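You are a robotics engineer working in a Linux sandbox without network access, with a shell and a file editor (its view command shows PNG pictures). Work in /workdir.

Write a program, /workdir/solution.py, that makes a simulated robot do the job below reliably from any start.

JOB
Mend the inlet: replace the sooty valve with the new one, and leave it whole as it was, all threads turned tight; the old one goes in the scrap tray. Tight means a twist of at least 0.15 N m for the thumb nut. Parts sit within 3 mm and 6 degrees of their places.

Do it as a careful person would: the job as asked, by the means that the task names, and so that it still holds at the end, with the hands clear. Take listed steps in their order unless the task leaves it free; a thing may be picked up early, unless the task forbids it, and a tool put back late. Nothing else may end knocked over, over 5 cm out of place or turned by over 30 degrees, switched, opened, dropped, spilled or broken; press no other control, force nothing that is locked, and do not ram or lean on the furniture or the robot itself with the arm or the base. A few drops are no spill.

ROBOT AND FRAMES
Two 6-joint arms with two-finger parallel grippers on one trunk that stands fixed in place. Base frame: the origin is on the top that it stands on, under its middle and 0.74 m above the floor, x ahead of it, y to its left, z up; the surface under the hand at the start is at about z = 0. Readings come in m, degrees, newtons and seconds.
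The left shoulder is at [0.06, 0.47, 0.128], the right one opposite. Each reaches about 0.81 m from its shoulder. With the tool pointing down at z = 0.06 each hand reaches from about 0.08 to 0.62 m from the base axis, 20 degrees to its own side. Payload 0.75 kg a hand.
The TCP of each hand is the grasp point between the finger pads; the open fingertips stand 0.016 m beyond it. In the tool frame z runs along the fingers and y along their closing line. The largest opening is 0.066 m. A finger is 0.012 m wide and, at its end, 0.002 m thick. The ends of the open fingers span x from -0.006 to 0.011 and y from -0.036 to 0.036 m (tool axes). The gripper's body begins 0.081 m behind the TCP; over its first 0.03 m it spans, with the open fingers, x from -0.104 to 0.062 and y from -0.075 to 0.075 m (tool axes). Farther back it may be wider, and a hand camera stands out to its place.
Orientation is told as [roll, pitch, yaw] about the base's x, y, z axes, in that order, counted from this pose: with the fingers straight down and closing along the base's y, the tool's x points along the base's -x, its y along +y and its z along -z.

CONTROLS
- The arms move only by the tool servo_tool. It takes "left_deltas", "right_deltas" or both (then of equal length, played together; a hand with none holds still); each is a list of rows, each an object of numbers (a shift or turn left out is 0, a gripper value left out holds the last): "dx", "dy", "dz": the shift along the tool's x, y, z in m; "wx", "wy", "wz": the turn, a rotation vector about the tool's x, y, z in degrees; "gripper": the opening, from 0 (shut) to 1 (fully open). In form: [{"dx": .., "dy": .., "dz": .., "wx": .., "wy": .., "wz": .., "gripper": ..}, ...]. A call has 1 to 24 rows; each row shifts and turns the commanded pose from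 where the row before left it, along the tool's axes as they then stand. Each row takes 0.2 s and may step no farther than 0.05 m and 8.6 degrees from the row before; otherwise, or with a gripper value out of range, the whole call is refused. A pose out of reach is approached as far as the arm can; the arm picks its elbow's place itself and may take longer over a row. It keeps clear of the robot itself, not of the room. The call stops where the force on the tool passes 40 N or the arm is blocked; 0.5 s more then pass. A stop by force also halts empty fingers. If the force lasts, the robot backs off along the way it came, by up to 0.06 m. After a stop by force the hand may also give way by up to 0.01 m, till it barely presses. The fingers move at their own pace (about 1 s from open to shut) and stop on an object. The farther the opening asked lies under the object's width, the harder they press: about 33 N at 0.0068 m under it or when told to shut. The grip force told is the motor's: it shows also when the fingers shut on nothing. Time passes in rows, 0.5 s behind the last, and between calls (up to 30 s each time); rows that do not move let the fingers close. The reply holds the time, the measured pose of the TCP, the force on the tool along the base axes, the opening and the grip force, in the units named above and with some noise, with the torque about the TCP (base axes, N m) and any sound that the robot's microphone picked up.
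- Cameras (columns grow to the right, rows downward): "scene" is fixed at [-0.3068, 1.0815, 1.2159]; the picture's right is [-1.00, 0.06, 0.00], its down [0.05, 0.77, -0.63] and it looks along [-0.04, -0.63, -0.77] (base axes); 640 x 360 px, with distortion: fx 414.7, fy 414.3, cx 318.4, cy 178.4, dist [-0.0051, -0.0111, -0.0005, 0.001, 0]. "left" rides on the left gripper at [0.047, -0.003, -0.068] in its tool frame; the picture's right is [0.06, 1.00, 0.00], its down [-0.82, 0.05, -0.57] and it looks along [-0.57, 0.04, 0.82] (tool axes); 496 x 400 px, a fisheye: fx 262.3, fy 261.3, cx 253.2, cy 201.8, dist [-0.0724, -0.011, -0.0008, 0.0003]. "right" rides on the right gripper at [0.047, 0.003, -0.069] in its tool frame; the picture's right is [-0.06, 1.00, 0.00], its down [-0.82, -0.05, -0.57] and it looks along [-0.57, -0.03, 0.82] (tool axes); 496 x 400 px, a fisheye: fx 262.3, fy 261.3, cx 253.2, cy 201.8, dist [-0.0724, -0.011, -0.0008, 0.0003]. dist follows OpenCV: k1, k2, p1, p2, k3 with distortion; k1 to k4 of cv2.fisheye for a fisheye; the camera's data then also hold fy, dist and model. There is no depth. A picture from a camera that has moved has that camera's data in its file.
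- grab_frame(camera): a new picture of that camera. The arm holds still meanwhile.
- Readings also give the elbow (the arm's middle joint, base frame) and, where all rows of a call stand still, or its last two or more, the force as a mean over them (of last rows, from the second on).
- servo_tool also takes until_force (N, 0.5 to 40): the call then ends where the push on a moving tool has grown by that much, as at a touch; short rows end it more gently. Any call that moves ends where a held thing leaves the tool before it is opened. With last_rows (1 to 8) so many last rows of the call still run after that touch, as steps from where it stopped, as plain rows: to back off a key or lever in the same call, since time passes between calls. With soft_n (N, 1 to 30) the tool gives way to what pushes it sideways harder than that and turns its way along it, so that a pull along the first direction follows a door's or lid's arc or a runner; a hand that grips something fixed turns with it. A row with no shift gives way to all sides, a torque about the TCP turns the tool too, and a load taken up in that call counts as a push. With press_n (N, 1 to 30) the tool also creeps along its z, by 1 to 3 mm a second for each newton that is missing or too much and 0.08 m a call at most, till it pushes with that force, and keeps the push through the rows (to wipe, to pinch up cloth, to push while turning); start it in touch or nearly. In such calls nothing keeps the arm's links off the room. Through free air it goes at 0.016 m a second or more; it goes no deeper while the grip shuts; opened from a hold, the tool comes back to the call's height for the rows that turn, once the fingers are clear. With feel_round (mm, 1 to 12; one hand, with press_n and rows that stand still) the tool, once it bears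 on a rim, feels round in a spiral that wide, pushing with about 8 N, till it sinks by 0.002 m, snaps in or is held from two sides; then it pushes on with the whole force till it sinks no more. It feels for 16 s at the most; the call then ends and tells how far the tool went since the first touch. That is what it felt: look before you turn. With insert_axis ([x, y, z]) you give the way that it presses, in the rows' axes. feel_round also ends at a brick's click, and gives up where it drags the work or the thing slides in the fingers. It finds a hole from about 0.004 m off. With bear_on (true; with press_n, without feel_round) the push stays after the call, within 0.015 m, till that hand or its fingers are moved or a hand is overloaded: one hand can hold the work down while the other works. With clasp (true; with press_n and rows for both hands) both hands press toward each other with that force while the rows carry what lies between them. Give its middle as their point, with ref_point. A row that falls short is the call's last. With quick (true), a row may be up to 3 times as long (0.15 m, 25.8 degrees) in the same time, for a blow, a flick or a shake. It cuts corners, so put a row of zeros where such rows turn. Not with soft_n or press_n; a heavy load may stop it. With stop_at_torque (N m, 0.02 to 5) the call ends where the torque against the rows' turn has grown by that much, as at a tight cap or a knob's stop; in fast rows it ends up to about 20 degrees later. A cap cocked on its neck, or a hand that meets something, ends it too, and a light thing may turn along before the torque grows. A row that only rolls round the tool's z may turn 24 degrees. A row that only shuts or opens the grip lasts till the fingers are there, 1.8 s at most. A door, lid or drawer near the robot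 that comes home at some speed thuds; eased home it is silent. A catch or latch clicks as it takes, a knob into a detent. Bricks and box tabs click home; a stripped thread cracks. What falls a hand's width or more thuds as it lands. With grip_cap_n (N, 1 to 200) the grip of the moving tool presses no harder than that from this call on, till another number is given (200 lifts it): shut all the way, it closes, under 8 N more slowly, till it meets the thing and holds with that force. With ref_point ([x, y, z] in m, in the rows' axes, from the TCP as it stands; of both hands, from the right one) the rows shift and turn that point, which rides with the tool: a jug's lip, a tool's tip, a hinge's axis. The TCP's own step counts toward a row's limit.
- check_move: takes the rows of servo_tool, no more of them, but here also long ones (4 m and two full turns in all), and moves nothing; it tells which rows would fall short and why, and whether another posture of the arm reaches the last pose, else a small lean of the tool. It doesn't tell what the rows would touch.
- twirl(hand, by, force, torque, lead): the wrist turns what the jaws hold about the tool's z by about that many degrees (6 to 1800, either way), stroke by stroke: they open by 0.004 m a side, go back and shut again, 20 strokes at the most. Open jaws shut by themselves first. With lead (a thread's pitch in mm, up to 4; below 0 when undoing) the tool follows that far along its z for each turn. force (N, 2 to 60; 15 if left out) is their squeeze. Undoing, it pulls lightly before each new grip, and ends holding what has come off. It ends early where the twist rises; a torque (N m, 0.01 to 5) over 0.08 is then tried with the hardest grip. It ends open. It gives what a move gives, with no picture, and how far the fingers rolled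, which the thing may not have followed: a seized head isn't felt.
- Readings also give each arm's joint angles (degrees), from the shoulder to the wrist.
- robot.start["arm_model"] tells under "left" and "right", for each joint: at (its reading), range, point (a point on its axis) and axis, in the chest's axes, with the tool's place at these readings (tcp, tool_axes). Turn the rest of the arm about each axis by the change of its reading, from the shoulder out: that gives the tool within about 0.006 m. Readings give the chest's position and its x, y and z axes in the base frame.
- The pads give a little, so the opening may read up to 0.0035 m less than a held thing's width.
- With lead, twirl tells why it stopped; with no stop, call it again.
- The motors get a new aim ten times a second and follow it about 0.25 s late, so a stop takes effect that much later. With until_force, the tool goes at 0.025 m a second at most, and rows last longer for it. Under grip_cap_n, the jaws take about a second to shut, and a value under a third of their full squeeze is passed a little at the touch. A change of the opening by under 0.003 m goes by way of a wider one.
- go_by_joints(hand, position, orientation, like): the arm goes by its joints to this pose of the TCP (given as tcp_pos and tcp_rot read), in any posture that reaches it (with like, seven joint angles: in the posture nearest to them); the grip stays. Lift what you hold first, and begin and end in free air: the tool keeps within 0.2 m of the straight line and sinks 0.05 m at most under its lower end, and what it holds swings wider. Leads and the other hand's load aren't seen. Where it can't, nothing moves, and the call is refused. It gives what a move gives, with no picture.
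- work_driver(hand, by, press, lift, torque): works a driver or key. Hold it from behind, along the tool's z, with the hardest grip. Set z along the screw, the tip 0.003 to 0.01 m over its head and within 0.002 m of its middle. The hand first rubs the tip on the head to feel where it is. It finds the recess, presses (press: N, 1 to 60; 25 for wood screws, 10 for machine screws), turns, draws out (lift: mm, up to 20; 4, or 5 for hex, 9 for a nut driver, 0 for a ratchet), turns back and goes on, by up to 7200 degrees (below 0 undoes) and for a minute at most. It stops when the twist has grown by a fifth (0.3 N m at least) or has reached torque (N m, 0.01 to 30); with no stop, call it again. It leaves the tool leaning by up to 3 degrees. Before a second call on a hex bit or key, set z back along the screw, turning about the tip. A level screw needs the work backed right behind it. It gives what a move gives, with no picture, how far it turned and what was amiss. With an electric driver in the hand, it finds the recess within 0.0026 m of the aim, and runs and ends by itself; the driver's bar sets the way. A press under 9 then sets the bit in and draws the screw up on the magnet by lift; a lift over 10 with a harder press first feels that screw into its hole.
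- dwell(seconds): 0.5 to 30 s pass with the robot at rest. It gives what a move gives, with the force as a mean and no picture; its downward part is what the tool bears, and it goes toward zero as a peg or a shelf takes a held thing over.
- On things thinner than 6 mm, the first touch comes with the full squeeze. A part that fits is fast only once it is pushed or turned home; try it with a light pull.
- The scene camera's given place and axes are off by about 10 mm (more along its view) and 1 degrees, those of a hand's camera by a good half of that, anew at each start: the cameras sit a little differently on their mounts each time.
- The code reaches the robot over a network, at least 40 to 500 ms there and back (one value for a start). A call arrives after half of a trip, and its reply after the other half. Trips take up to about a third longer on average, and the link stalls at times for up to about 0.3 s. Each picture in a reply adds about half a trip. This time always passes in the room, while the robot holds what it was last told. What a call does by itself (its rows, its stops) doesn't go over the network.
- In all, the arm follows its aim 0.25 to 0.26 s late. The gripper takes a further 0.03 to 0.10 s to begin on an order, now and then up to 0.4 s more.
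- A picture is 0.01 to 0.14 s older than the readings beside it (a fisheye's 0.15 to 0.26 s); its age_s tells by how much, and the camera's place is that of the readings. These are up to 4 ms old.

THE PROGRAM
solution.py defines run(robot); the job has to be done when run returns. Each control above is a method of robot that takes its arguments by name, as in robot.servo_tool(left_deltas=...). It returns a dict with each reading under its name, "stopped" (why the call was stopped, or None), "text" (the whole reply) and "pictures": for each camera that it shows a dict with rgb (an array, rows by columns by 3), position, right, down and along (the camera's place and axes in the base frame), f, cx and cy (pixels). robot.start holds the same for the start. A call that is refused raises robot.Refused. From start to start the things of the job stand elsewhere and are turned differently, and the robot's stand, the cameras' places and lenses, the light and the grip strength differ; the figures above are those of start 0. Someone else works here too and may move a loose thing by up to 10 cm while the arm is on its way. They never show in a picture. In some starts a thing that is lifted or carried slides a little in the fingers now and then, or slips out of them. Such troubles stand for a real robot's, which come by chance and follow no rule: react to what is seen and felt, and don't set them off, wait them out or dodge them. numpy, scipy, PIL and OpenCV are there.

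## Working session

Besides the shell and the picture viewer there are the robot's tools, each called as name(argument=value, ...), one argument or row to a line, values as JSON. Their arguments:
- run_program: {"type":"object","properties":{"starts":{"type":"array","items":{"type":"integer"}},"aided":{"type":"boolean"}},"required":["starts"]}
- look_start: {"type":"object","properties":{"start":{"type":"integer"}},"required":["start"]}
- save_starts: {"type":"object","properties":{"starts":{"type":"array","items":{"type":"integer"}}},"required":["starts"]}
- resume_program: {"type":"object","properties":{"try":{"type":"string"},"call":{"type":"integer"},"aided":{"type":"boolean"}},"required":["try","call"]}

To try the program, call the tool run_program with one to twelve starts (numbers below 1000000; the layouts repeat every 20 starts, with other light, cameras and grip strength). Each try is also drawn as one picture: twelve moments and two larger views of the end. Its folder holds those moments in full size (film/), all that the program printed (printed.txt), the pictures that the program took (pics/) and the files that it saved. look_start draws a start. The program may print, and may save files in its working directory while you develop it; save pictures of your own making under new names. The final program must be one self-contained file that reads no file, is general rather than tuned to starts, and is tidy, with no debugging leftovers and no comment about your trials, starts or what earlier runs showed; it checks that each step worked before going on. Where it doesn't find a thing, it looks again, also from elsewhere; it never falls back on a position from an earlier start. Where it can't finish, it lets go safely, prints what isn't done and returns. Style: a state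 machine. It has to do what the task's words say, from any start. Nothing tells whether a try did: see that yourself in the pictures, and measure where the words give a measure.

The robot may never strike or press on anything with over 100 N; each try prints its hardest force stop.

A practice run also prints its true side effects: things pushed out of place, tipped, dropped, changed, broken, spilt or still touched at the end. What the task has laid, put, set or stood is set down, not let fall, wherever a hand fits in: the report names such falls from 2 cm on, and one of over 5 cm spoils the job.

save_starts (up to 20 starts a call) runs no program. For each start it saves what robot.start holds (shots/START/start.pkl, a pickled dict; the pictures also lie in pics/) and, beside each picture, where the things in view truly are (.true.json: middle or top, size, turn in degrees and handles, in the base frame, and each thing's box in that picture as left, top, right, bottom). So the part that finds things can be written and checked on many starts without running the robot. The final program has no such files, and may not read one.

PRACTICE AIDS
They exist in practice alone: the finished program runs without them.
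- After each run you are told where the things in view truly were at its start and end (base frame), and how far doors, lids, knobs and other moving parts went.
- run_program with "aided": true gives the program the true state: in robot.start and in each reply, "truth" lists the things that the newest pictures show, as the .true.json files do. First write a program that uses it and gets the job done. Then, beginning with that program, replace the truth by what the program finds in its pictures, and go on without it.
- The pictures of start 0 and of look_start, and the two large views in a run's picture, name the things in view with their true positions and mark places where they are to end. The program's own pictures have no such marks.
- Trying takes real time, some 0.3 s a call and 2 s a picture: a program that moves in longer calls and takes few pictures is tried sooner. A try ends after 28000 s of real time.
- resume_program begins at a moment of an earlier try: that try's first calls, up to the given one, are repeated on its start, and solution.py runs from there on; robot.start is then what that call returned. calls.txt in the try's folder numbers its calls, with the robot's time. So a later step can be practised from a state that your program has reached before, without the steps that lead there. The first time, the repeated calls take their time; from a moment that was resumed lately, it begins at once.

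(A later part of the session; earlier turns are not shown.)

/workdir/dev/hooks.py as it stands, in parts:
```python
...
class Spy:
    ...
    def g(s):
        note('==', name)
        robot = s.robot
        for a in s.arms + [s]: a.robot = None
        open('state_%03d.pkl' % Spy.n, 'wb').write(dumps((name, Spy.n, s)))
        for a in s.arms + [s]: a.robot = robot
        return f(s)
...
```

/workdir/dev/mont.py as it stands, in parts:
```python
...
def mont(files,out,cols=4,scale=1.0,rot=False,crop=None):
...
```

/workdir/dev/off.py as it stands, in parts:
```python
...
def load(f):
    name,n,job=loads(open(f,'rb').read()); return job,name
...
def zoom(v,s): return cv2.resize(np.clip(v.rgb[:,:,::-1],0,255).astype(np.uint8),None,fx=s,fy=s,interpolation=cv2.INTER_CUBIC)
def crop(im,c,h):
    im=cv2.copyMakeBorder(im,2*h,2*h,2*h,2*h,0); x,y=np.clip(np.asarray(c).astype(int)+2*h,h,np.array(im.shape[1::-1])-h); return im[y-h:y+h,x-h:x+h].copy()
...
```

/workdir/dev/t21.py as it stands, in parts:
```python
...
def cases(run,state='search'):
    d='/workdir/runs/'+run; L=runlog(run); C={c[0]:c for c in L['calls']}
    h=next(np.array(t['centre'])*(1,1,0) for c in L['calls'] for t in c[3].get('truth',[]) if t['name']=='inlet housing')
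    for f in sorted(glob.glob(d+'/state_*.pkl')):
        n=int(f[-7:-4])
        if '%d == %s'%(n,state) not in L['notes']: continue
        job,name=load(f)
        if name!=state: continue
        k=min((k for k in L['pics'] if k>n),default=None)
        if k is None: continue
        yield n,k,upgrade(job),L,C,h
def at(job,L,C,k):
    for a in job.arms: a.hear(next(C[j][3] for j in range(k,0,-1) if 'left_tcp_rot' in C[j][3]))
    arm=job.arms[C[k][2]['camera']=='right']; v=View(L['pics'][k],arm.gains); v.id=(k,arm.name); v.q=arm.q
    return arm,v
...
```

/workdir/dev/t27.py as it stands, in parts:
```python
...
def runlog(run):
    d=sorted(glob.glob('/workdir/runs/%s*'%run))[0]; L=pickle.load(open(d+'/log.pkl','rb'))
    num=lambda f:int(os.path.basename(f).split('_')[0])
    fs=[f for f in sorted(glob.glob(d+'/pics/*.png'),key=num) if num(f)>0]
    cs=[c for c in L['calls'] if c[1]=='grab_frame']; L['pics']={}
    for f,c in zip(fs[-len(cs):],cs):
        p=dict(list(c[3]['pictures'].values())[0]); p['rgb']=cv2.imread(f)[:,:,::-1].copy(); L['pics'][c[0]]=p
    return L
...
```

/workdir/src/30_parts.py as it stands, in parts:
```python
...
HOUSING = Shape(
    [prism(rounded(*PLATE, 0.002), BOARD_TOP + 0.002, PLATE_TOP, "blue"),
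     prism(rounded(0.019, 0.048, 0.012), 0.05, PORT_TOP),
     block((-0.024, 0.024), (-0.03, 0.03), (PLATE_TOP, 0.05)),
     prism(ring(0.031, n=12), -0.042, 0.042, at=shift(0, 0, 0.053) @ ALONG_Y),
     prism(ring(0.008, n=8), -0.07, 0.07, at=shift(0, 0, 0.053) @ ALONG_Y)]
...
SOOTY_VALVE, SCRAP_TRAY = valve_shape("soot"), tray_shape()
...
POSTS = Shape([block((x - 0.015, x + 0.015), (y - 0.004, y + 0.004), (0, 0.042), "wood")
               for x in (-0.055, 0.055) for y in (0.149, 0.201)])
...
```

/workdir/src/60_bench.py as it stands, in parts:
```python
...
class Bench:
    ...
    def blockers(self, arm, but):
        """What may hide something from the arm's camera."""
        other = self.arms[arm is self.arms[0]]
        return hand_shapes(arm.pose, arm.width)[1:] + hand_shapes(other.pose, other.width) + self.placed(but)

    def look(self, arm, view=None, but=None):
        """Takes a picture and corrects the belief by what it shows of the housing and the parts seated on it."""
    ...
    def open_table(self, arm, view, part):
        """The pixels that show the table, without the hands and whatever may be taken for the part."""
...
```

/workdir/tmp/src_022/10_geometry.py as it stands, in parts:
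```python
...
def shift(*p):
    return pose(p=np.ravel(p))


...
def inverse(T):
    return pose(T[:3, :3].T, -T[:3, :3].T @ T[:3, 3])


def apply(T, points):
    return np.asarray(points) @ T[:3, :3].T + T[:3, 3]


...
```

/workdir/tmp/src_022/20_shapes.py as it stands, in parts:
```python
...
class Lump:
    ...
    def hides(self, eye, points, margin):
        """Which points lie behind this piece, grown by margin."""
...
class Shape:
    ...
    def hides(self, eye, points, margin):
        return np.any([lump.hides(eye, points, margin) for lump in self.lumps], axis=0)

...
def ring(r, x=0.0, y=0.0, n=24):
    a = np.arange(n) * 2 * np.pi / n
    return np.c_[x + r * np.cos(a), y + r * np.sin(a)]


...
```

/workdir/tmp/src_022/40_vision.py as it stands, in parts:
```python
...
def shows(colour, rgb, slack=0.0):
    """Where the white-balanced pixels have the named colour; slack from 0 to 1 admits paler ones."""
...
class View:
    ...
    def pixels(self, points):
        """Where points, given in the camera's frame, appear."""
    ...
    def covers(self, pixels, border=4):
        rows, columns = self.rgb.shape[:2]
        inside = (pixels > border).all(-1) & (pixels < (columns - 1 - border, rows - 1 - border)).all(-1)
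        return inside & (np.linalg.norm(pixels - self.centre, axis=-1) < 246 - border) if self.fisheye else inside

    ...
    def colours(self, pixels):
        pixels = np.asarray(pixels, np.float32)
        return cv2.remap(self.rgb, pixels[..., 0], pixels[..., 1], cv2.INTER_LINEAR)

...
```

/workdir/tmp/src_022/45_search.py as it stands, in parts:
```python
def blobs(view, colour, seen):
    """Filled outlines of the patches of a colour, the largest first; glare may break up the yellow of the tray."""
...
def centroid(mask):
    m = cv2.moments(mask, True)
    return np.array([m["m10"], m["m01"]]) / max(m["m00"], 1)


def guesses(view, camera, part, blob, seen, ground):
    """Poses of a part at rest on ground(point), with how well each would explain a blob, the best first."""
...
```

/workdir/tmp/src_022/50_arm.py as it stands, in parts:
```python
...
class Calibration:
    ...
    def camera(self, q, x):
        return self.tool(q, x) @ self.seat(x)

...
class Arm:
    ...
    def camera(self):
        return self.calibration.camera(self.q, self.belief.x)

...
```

View /workdir/tmp/m.png

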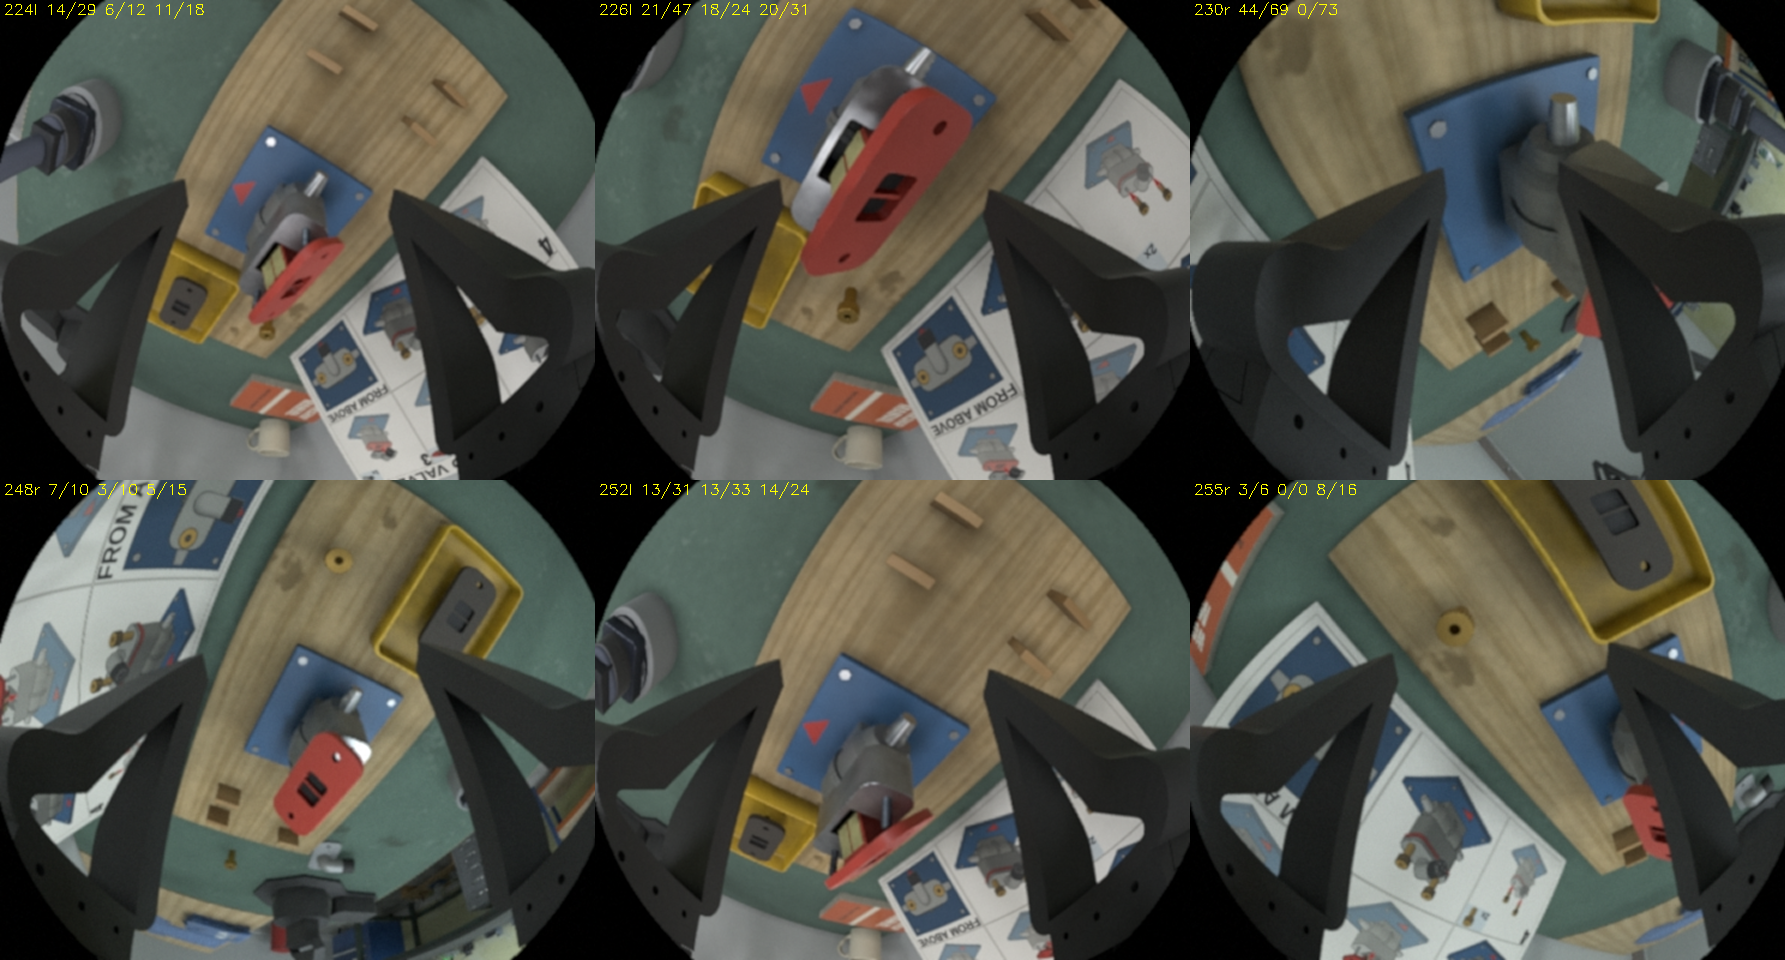

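```bash
cd /workdir; cat src/45_search.py; grep -hE "TROUBLE|DROP" runs/02[123]_*/notes.txt | grep -E "DROP" | awk '{print $3,$4,$5,$6,$7,$8}' | sort | column -c 200; python3 dev/show.py 023_start55 343 346 348 351 353 357 -c 3 -s 1.2 -n
```

```text
def blobs(view, colour, seen):
    """Filled outlines of the patches of a colour, the largest first; glare may break up the yellow of the tray."""
    mask = (shows(colour, cv2.GaussianBlur(view.rgb, (0, 0), 0.8)) & seen).astype(np.uint8)
    mask = cv2.morphologyEx(cv2.morphologyEx(mask, cv2.MORPH_CLOSE, np.ones((3, 3))), cv2.MORPH_OPEN, np.ones((3, 3)))
    outlines = sorted(cv2.findContours(mask, cv2.RETR_EXTERNAL, cv2.CHAIN_APPROX_SIMPLE)[0], key=cv2.contourArea)
    outlines = [cv2.convexHull(c) if colour == "yellow" else c for c in outlines[:-9:-1] if cv2.contourArea(c) > 60]
    return [cv2.drawContours(np.zeros_like(mask), [c], 0, 1, -1) & seen for c in outlines]


def silhouette(view, lumps, T):
    """The pixels that lumps at the pose T in the camera's frame cover."""
    mask = np.zeros(view.rgb.shape[:2], np.uint8)
    for lump in lumps:
        points = apply(T, lump.corners)
        if points[:, 2].min() > 0.005:
            cv2.fillConvexPoly(mask, cv2.convexHull(np.round(view.pixels(points) * 8).astype(np.int32)), 1, shift=3)
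    return mask


def centroid(mask):
    m = cv2.moments(mask, True)
    return np.array([m["m10"], m["m01"]]) / max(m["m00"], 1)


def guesses(view, camera, part, blob, seen, ground):
    """Poses of a part at rest on ground(point), with how well each would explain a blob, the best first."""
    def beneath(pixel, z):
        ray = camera[:3, :3] @ view.rays(pixel)
        return camera[:3, 3] + ray * (z - camera[2, 3]) / min(ray[2], -0.05)

    lumps, back, middle = [lump for lump in part.shape.lumps if lump.colour == part.colour], inverse(camera), centroid(blob)
    height = ground(beneath(middle, STUD_TOP))
    height = height if height > PORT_TOP else ground(beneath(middle, 0.03))
    spot, found = beneath(middle, height + 0.018), []
    for R, yaw in itertools.product(part.lying, range(0, 360, 15)):
        if yaw * len(part.twins) >= 360 and abs(R[2, 2]) > 0.999:
            continue
        T = part.resting(turn(Z, yaw) @ R, spot, height)
        z = apply(T, lumps[0].middle)[2]
        mask = silhouette(view, lumps, back @ T) & seen
        if 0.3 < mask.sum() / blob.sum() < 3:
            T = shift(beneath(middle, z) - beneath(centroid(mask), z)) @ T
            mask = silhouette(view, lumps, back @ T)
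            if (mask & seen).sum() > 0.4 * mask.sum():
                found.append(((mask & blob).sum() / (mask & seen | blob).sum(), T))
    return sorted(found, key=lambda guess: -guess[0])bash: column: command not found
```

View /workdir/tmp/m.png

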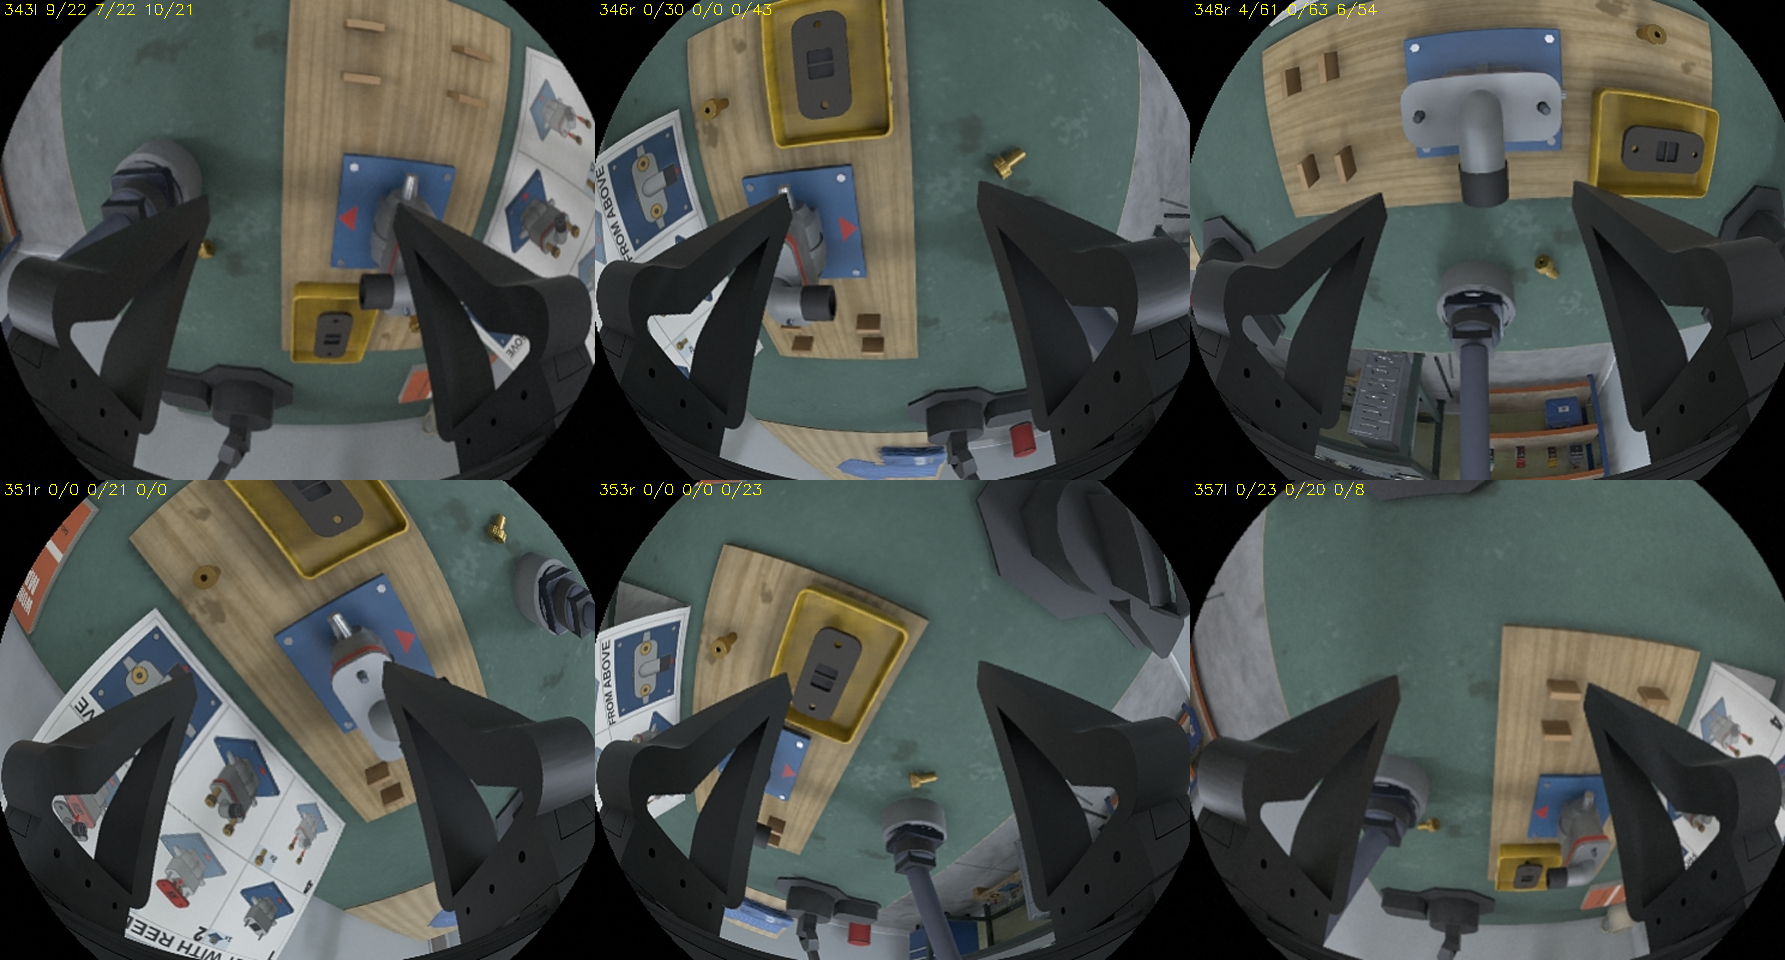

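```bash
cd /workdir; grep -E "==|TROUBLE|DROP|found|plan|set down|lies|close" runs/023_start55/notes.txt | awk '$1>255 && $1<326' | grep -v "none at" | cut -c1-130; cd dev; cat > t29.py <<'E'
from t21 import *
for n,k,job,L,C,h in cases('023_start55'):
    if k not in (346,351,353): continue
    part=next(p for p in job.parts if p.lost); arm,v=at(job,L,C,k); job.look(arm,v)
    print(k,[(p.name,p.lost,(1000*p.middle).round()) for p in job.parts])
    seen=job.open_table(arm,v,part); B=blobs(v,part.colour,seen)
    for b in B: print(centroid(b),b.sum(),[round(g[0],2) for g in guesses(v,arm.camera,part,b,seen,job.ground)[:3]])
    if k==346:
        im=zoom(v,1); im[seen==0]//=3; im[shows('brass',cv2.GaussianBlur(v.rgb,(0,0),.8))&(seen>0)]=(255,0,255); cv2.imwrite('/workdir/tmp/m.png',cv2.resize(im,None,fx=2,fy=2))
E
python3 t29.py
```

```text
259 close 0.0234 0.026
280 == start_nut
280 plan thumb nut right g2 [-165. -201. 0.] to [0. -37. 117.] cpu 1.7
282 TROUBLE the thumb nut is not where it was
282 == recover
286 == survey
295 == search
298 found thumb nut False [-165.2 -201.2 0.4 -0.5 0.5 0.5]
298 == search
300 found thumb nut True [-155.7 -100. 34.3 -174.2 -1.8 -0.1]
300 == start_nut
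300 plan thumb nut right g188 [-156. -100. 34.] left g7 [-115. -26. 237.] to [0. 39. 117.] cpu 14.0
306 close 0.012 0.012
318 close 0.02 0.022
325 DROP thumb nut [-105. -3. 242.]
346 [('sooty valve', False, array([ -50., -175.,   41.])), ('manifold', False, array([-10.,   2., 122.])), ('thumb nut', True, array([-104.,   -3.,  242.])), ('thumb nut', False, array([  70., -159.,   35.])), ('scrap tray', False, array([ -50., -176.,   20.])), ('new valve', False, array([  0.,   1., 104.]))]
[341.8333 136.0588] 204 [np.float64(0.5), np.float64(0.5), np.float64(0.46)]
351 [('sooty valve', False, array([ -50., -175.,   41.])), ('manifold', False, array([-10.,   2., 122.])), ('thumb nut', True, array([-104.,   -3.,  242.])), ('thumb nut', False, array([  70., -159.,   35.])), ('scrap tray', False, array([ -50., -176.,   20.])), ('new valve', False, array([  0.,   2., 104.]))]
[413.1721  40.7459] 122 [np.float64(0.42), np.float64(0.41), np.float64(0.41)]
353 [('sooty valve', False, array([ -50., -175.,   41.])), ('manifold', False, array([-10.,   2., 122.])), ('thumb nut', True, array([-104.,   -3.,  242.])), ('thumb nut', False, array([  70., -159.,   35.])), ('scrap tray', False, array([ -50., -176.,   20.])), ('new valve', False, array([  0.,   2., 104.]))]
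[271.0686 248.0686] 102 [np.float64(0.43), np.float64(0.41), np.float64(0.38)]
```

```bash
cd /workdir/dev; cat > t29.py <<'E'
from t21 import *
ims=[]
for n,k,job,L,C,h in cases('023_start55'):
    if k not in (346,351,353): continue
    part=next(p for p in job.parts if p.lost); arm,v=at(job,L,C,k); job.look(arm,v)
    seen=job.open_table(arm,v,part); B=blobs(v,part.colour,seen); c=centroid(B[0]); print(arm.gains, v.rgb[int(c[1])-2:int(c[1])+3,int(c[0])].round())
    im=zoom(v,1); ims.append(cv2.resize(crop(im,c,25),None,fx=7,fy=7,interpolation=0))
    for sl in(0,1):
        im=zoom(v,1); im[shows('brass',cv2.GaussianBlur(v.rgb,(0,0),.8),sl)]=(255,0,255); im[seen==0]//=3; ims.append(cv2.resize(crop(im,c,25),None,fx=7,fy=7,interpolation=0))
mont(ims,'/workdir/tmp/m.png',3)
E
python3 t29.py
```

```text
[1.0442 0.99   0.9688] [[118.  98.  61.]
 [118.  96.  56.]
 [104.  82.  39.]
 [113.  89.  44.]
 [124.  99.  50.]]
[1.0442 0.99   0.9688] [[ 99.  82.  42.]
 [101.  81.  37.]
 [179. 153. 105.]
 [159. 136.  86.]
 [163. 139.  91.]]
[1.0442 0.99   0.9688] [[ 64.  54.  27.]
 [ 82.  67.  34.]
 [ 95.  75.  37.]
 [120.  96.  52.]
 [156. 128.  78.]]
```

View /workdir/tmp/m.png

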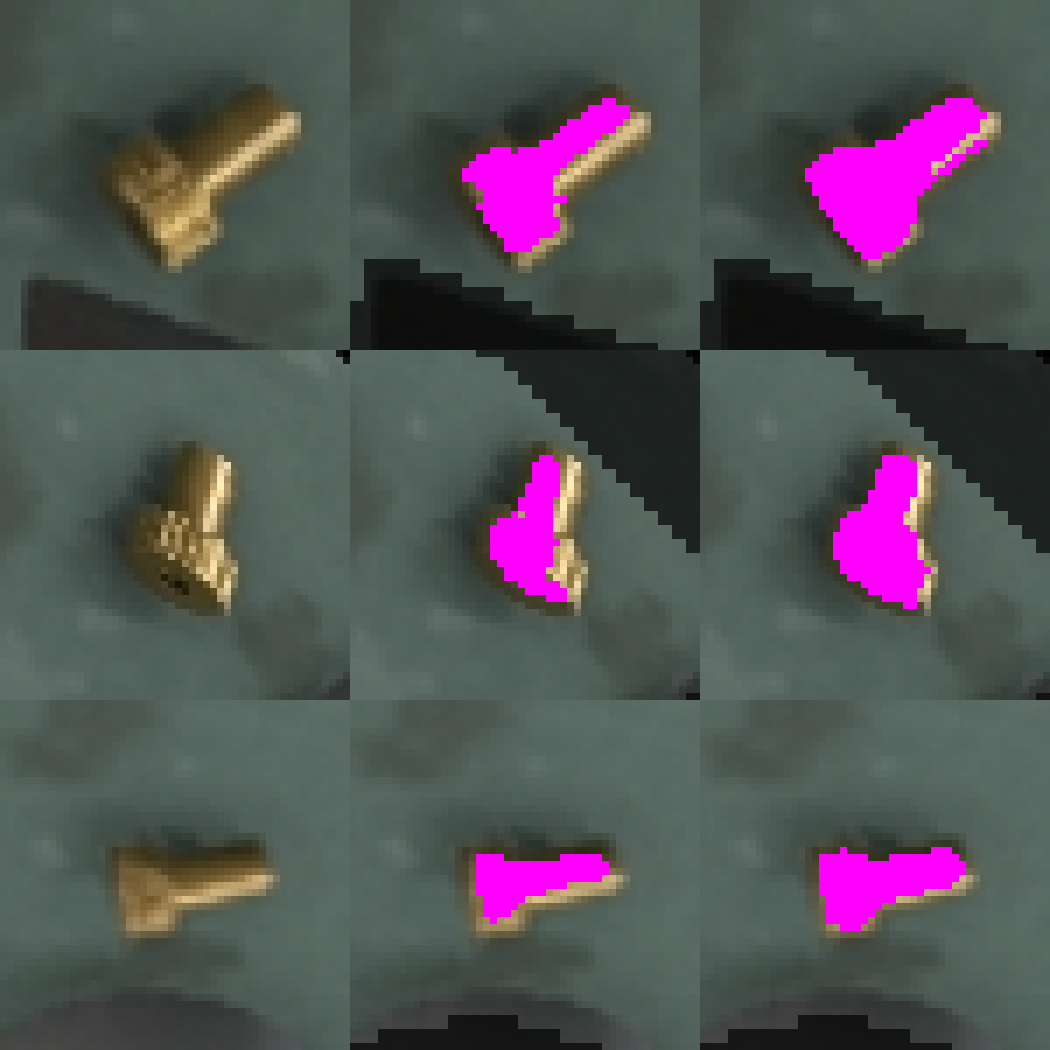

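```bash
cd /workdir/dev; cat > t32.py <<'E'
"""colour of known patches in the survey pictures"""
from t21 import *
rows=[]
for d in sorted(glob.glob('/workdir/runs/02[123]_*')):
    run=os.path.basename(d); L=runlog(run); C={c[0]:c for c in L['calls']}
    job,_=load(sorted(glob.glob(d+'/state_*.pkl'))[2]); 
    for k in sorted(L['pics'])[:4:2]:
        arm,v=at(job,L,C,k); back=inverse(arm.camera); eye=arm.camera[:3,3]
        def patch(P,own=None):
            P=np.array(P,float); ok=v.covers(v.pixels(apply(back,P)))
            for shape,T in [(HOUSING,np.eye(4)),(POSTS,np.eye(4)),(SCRAP_TRAY,shift(-.05,-.175,.012))]+job.blockers(arm,[own]): ok&=~shape.hides(apply(inverse(T),eye),apply(inverse(T),P),.003*(own is None))
            c=v.colours(v.pixels(apply(back,P[ok]))[None])[0] if ok.sum()>3 else np.full((1,3),np.nan)
            return np.median(c,0)
        g=lambda xs,ys,z:[(x,y,z) for x in xs for y in ys]
        wood=patch(g(np.arange(-.11,.11,.01),np.arange(-.1,.14,.01),.012)); blue=patch(g(np.arange(-.055,.056,.005),np.arange(-.065,.066,.005),.0235))
        mat=patch(g(np.arange(-.2,-.14,.01),np.arange(-.25,.25,.01),0))
        nut=np.nanmean([patch(apply(n.offset,np.c_[ring(.007),np.full(24,.0365)]),n) for n in job.nuts],0)
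        rows.append(np.r_[wood,blue,mat,nut,arm.gains]); f=lambda c:c/(c.sum()+15)
        w,b,m,n=map(f,(wood,blue,mat,nut))
        if run[:3]=='023': print(run[-2:],arm.name[0],'wood %.3f %.3f blue %.3f %.3f mat %.3f %.3f nut %.3f %.3f'%(w[0]-w[2],w[0]-w[1],b[2]-b[0],b[2]-b[1],m[1]-m[0],m[1]-m[2],n[0]-n[2],n[1]-n[2]),'sum',round(wood.sum()),arm.gains.round(2))
A=np.array(rows); np.save('/workdir/tmp/col.npy',A)
F=np.stack([A[:,3*i:3*i+3]/(A[:,3*i:3*i+3].sum(1,keepdims=True)+15) for i in range(4)],1)
V=np.c_[F[:,0,0]-F[:,0,2],F[:,1,2]-F[:,1,0],F[:,2,1]-F[:,2,0],F[:,3,0]-F[:,3,2]]; V=V[~np.isnan(V).any(1)]
print(len(V),V.mean(0),V.std(0),V.min(0),V.max(0)); print(np.corrcoef(V.T).round(2))
E
python3 t32.py 2>&1 | grep -v Warn
```

```text
53 r wood 0.107 0.047 blue 0.143 0.083 mat -0.192 0.010 nut 0.145 0.082 sum 365 [0.98 0.98 1.04]
53 l wood 0.118 0.052 blue 0.157 0.100 mat nan nan nut 0.227 0.142 sum 342 [0.99 0.98 1.03]
54 r wood 0.134 0.058 blue 0.132 0.090 mat nan nan nut 0.217 0.133 sum 288 [1.03 0.98 0.99]
54 l wood 0.128 0.056 blue 0.151 0.095 mat nan nan nut 0.237 0.146 sum 362 [1.04 0.98 0.97]
55 r wood 0.128 0.052 blue 0.144 0.097 mat nan nan nut 0.221 0.139 sum 376 [1.04 0.99 0.97]
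55 l wood 0.131 0.055 blue 0.159 0.095 mat nan nan nut 0.231 0.145 sum 331 [1.02 0.99 0.98]
56 r wood 0.122 0.052 blue 0.126 0.077 mat nan nan nut 0.219 0.136 sum 371 [1.03 0.97 1.  ]
56 l wood 0.139 0.063 blue 0.126 0.088 mat nan nan nut 0.238 0.141 sum 295 [1.07 0.97 0.97]
57 r wood 0.124 0.056 blue 0.145 0.086 mat nan nan nut 0.210 0.137 sum 317 [1.03 0.97 1.  ]
57 l wood 0.130 0.063 blue 0.153 0.101 mat 0.051 0.016 nut 0.235 0.141 sum 289 [1.04 0.96 1.01]
58 r wood 0.144 0.076 blue 0.139 0.089 mat nan nan nut 0.208 0.131 sum 319 [1.04 0.97 1.  ]
58 l wood 0.155 0.082 blue 0.145 0.095 mat nan nan nut 0.233 0.145 sum 294 [1.   0.98 1.01]
59 r wood 0.130 0.056 blue 0.140 0.093 mat nan nan nut 0.218 0.134 sum 363 [1.05 0.98 0.97]
59 l wood 0.128 0.056 blue 0.131 0.095 mat -0.091 0.019 nut 0.226 0.140 sum 345 [1.05 0.99 0.97]
60 r wood 0.144 0.064 blue 0.122 0.081 mat nan nan nut 0.235 0.142 sum 281 [1.13 0.98 0.91]
60 l wood 0.131 0.056 blue 0.138 0.088 mat nan nan nut 0.239 0.147 sum 306 [1.06 0.99 0.95]
61 r wood 0.116 0.047 blue 0.151 0.095 mat nan nan nut 0.204 0.130 sum 370 [0.96 0.98 1.06]
61 l wood 0.137 0.061 blue 0.148 0.093 mat nan nan nut 0.232 0.145 sum 283 [1.06 0.99 0.96]
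62 r wood 0.131 0.054 blue 0.146 0.089 mat nan nan nut 0.220 0.138 sum 328 [1.07 0.99 0.95]
62 l wood 0.137 0.060 blue 0.152 0.095 mat nan nan nut 0.240 0.145 sum 307 [1.08 0.99 0.95]
63 r wood 0.118 0.048 blue 0.140 0.087 mat nan nan nut 0.212 0.137 sum 395 [0.97 0.98 1.05]
63 l wood 0.128 0.054 blue 0.156 0.101 mat nan nan nut 0.229 0.143 sum 342 [1.02 0.97 1.01]
64 r wood 0.122 0.056 blue 0.149 0.097 mat nan nan nut 0.231 0.147 sum 296 [1.02 0.97 1.01]
64 l wood 0.124 0.054 blue 0.148 0.094 mat nan nan nut 0.229 0.141 sum 326 [1.04 0.97 0.99]
14 [ 0.1201  0.1448 -0.0084  0.2027] [0.0099 0.0149 0.1121 0.038 ] [ 0.1048  0.1283 -0.3238  0.1026] [0.1346 0.1867 0.0602 0.2373]
[[ 1.   -0.63  0.36  0.51]
 [-0.63  1.    0.04 -0.07]
 [ 0.36  0.04  1.    0.76]
 [ 0.51 -0.07  0.76  1.  ]]
```

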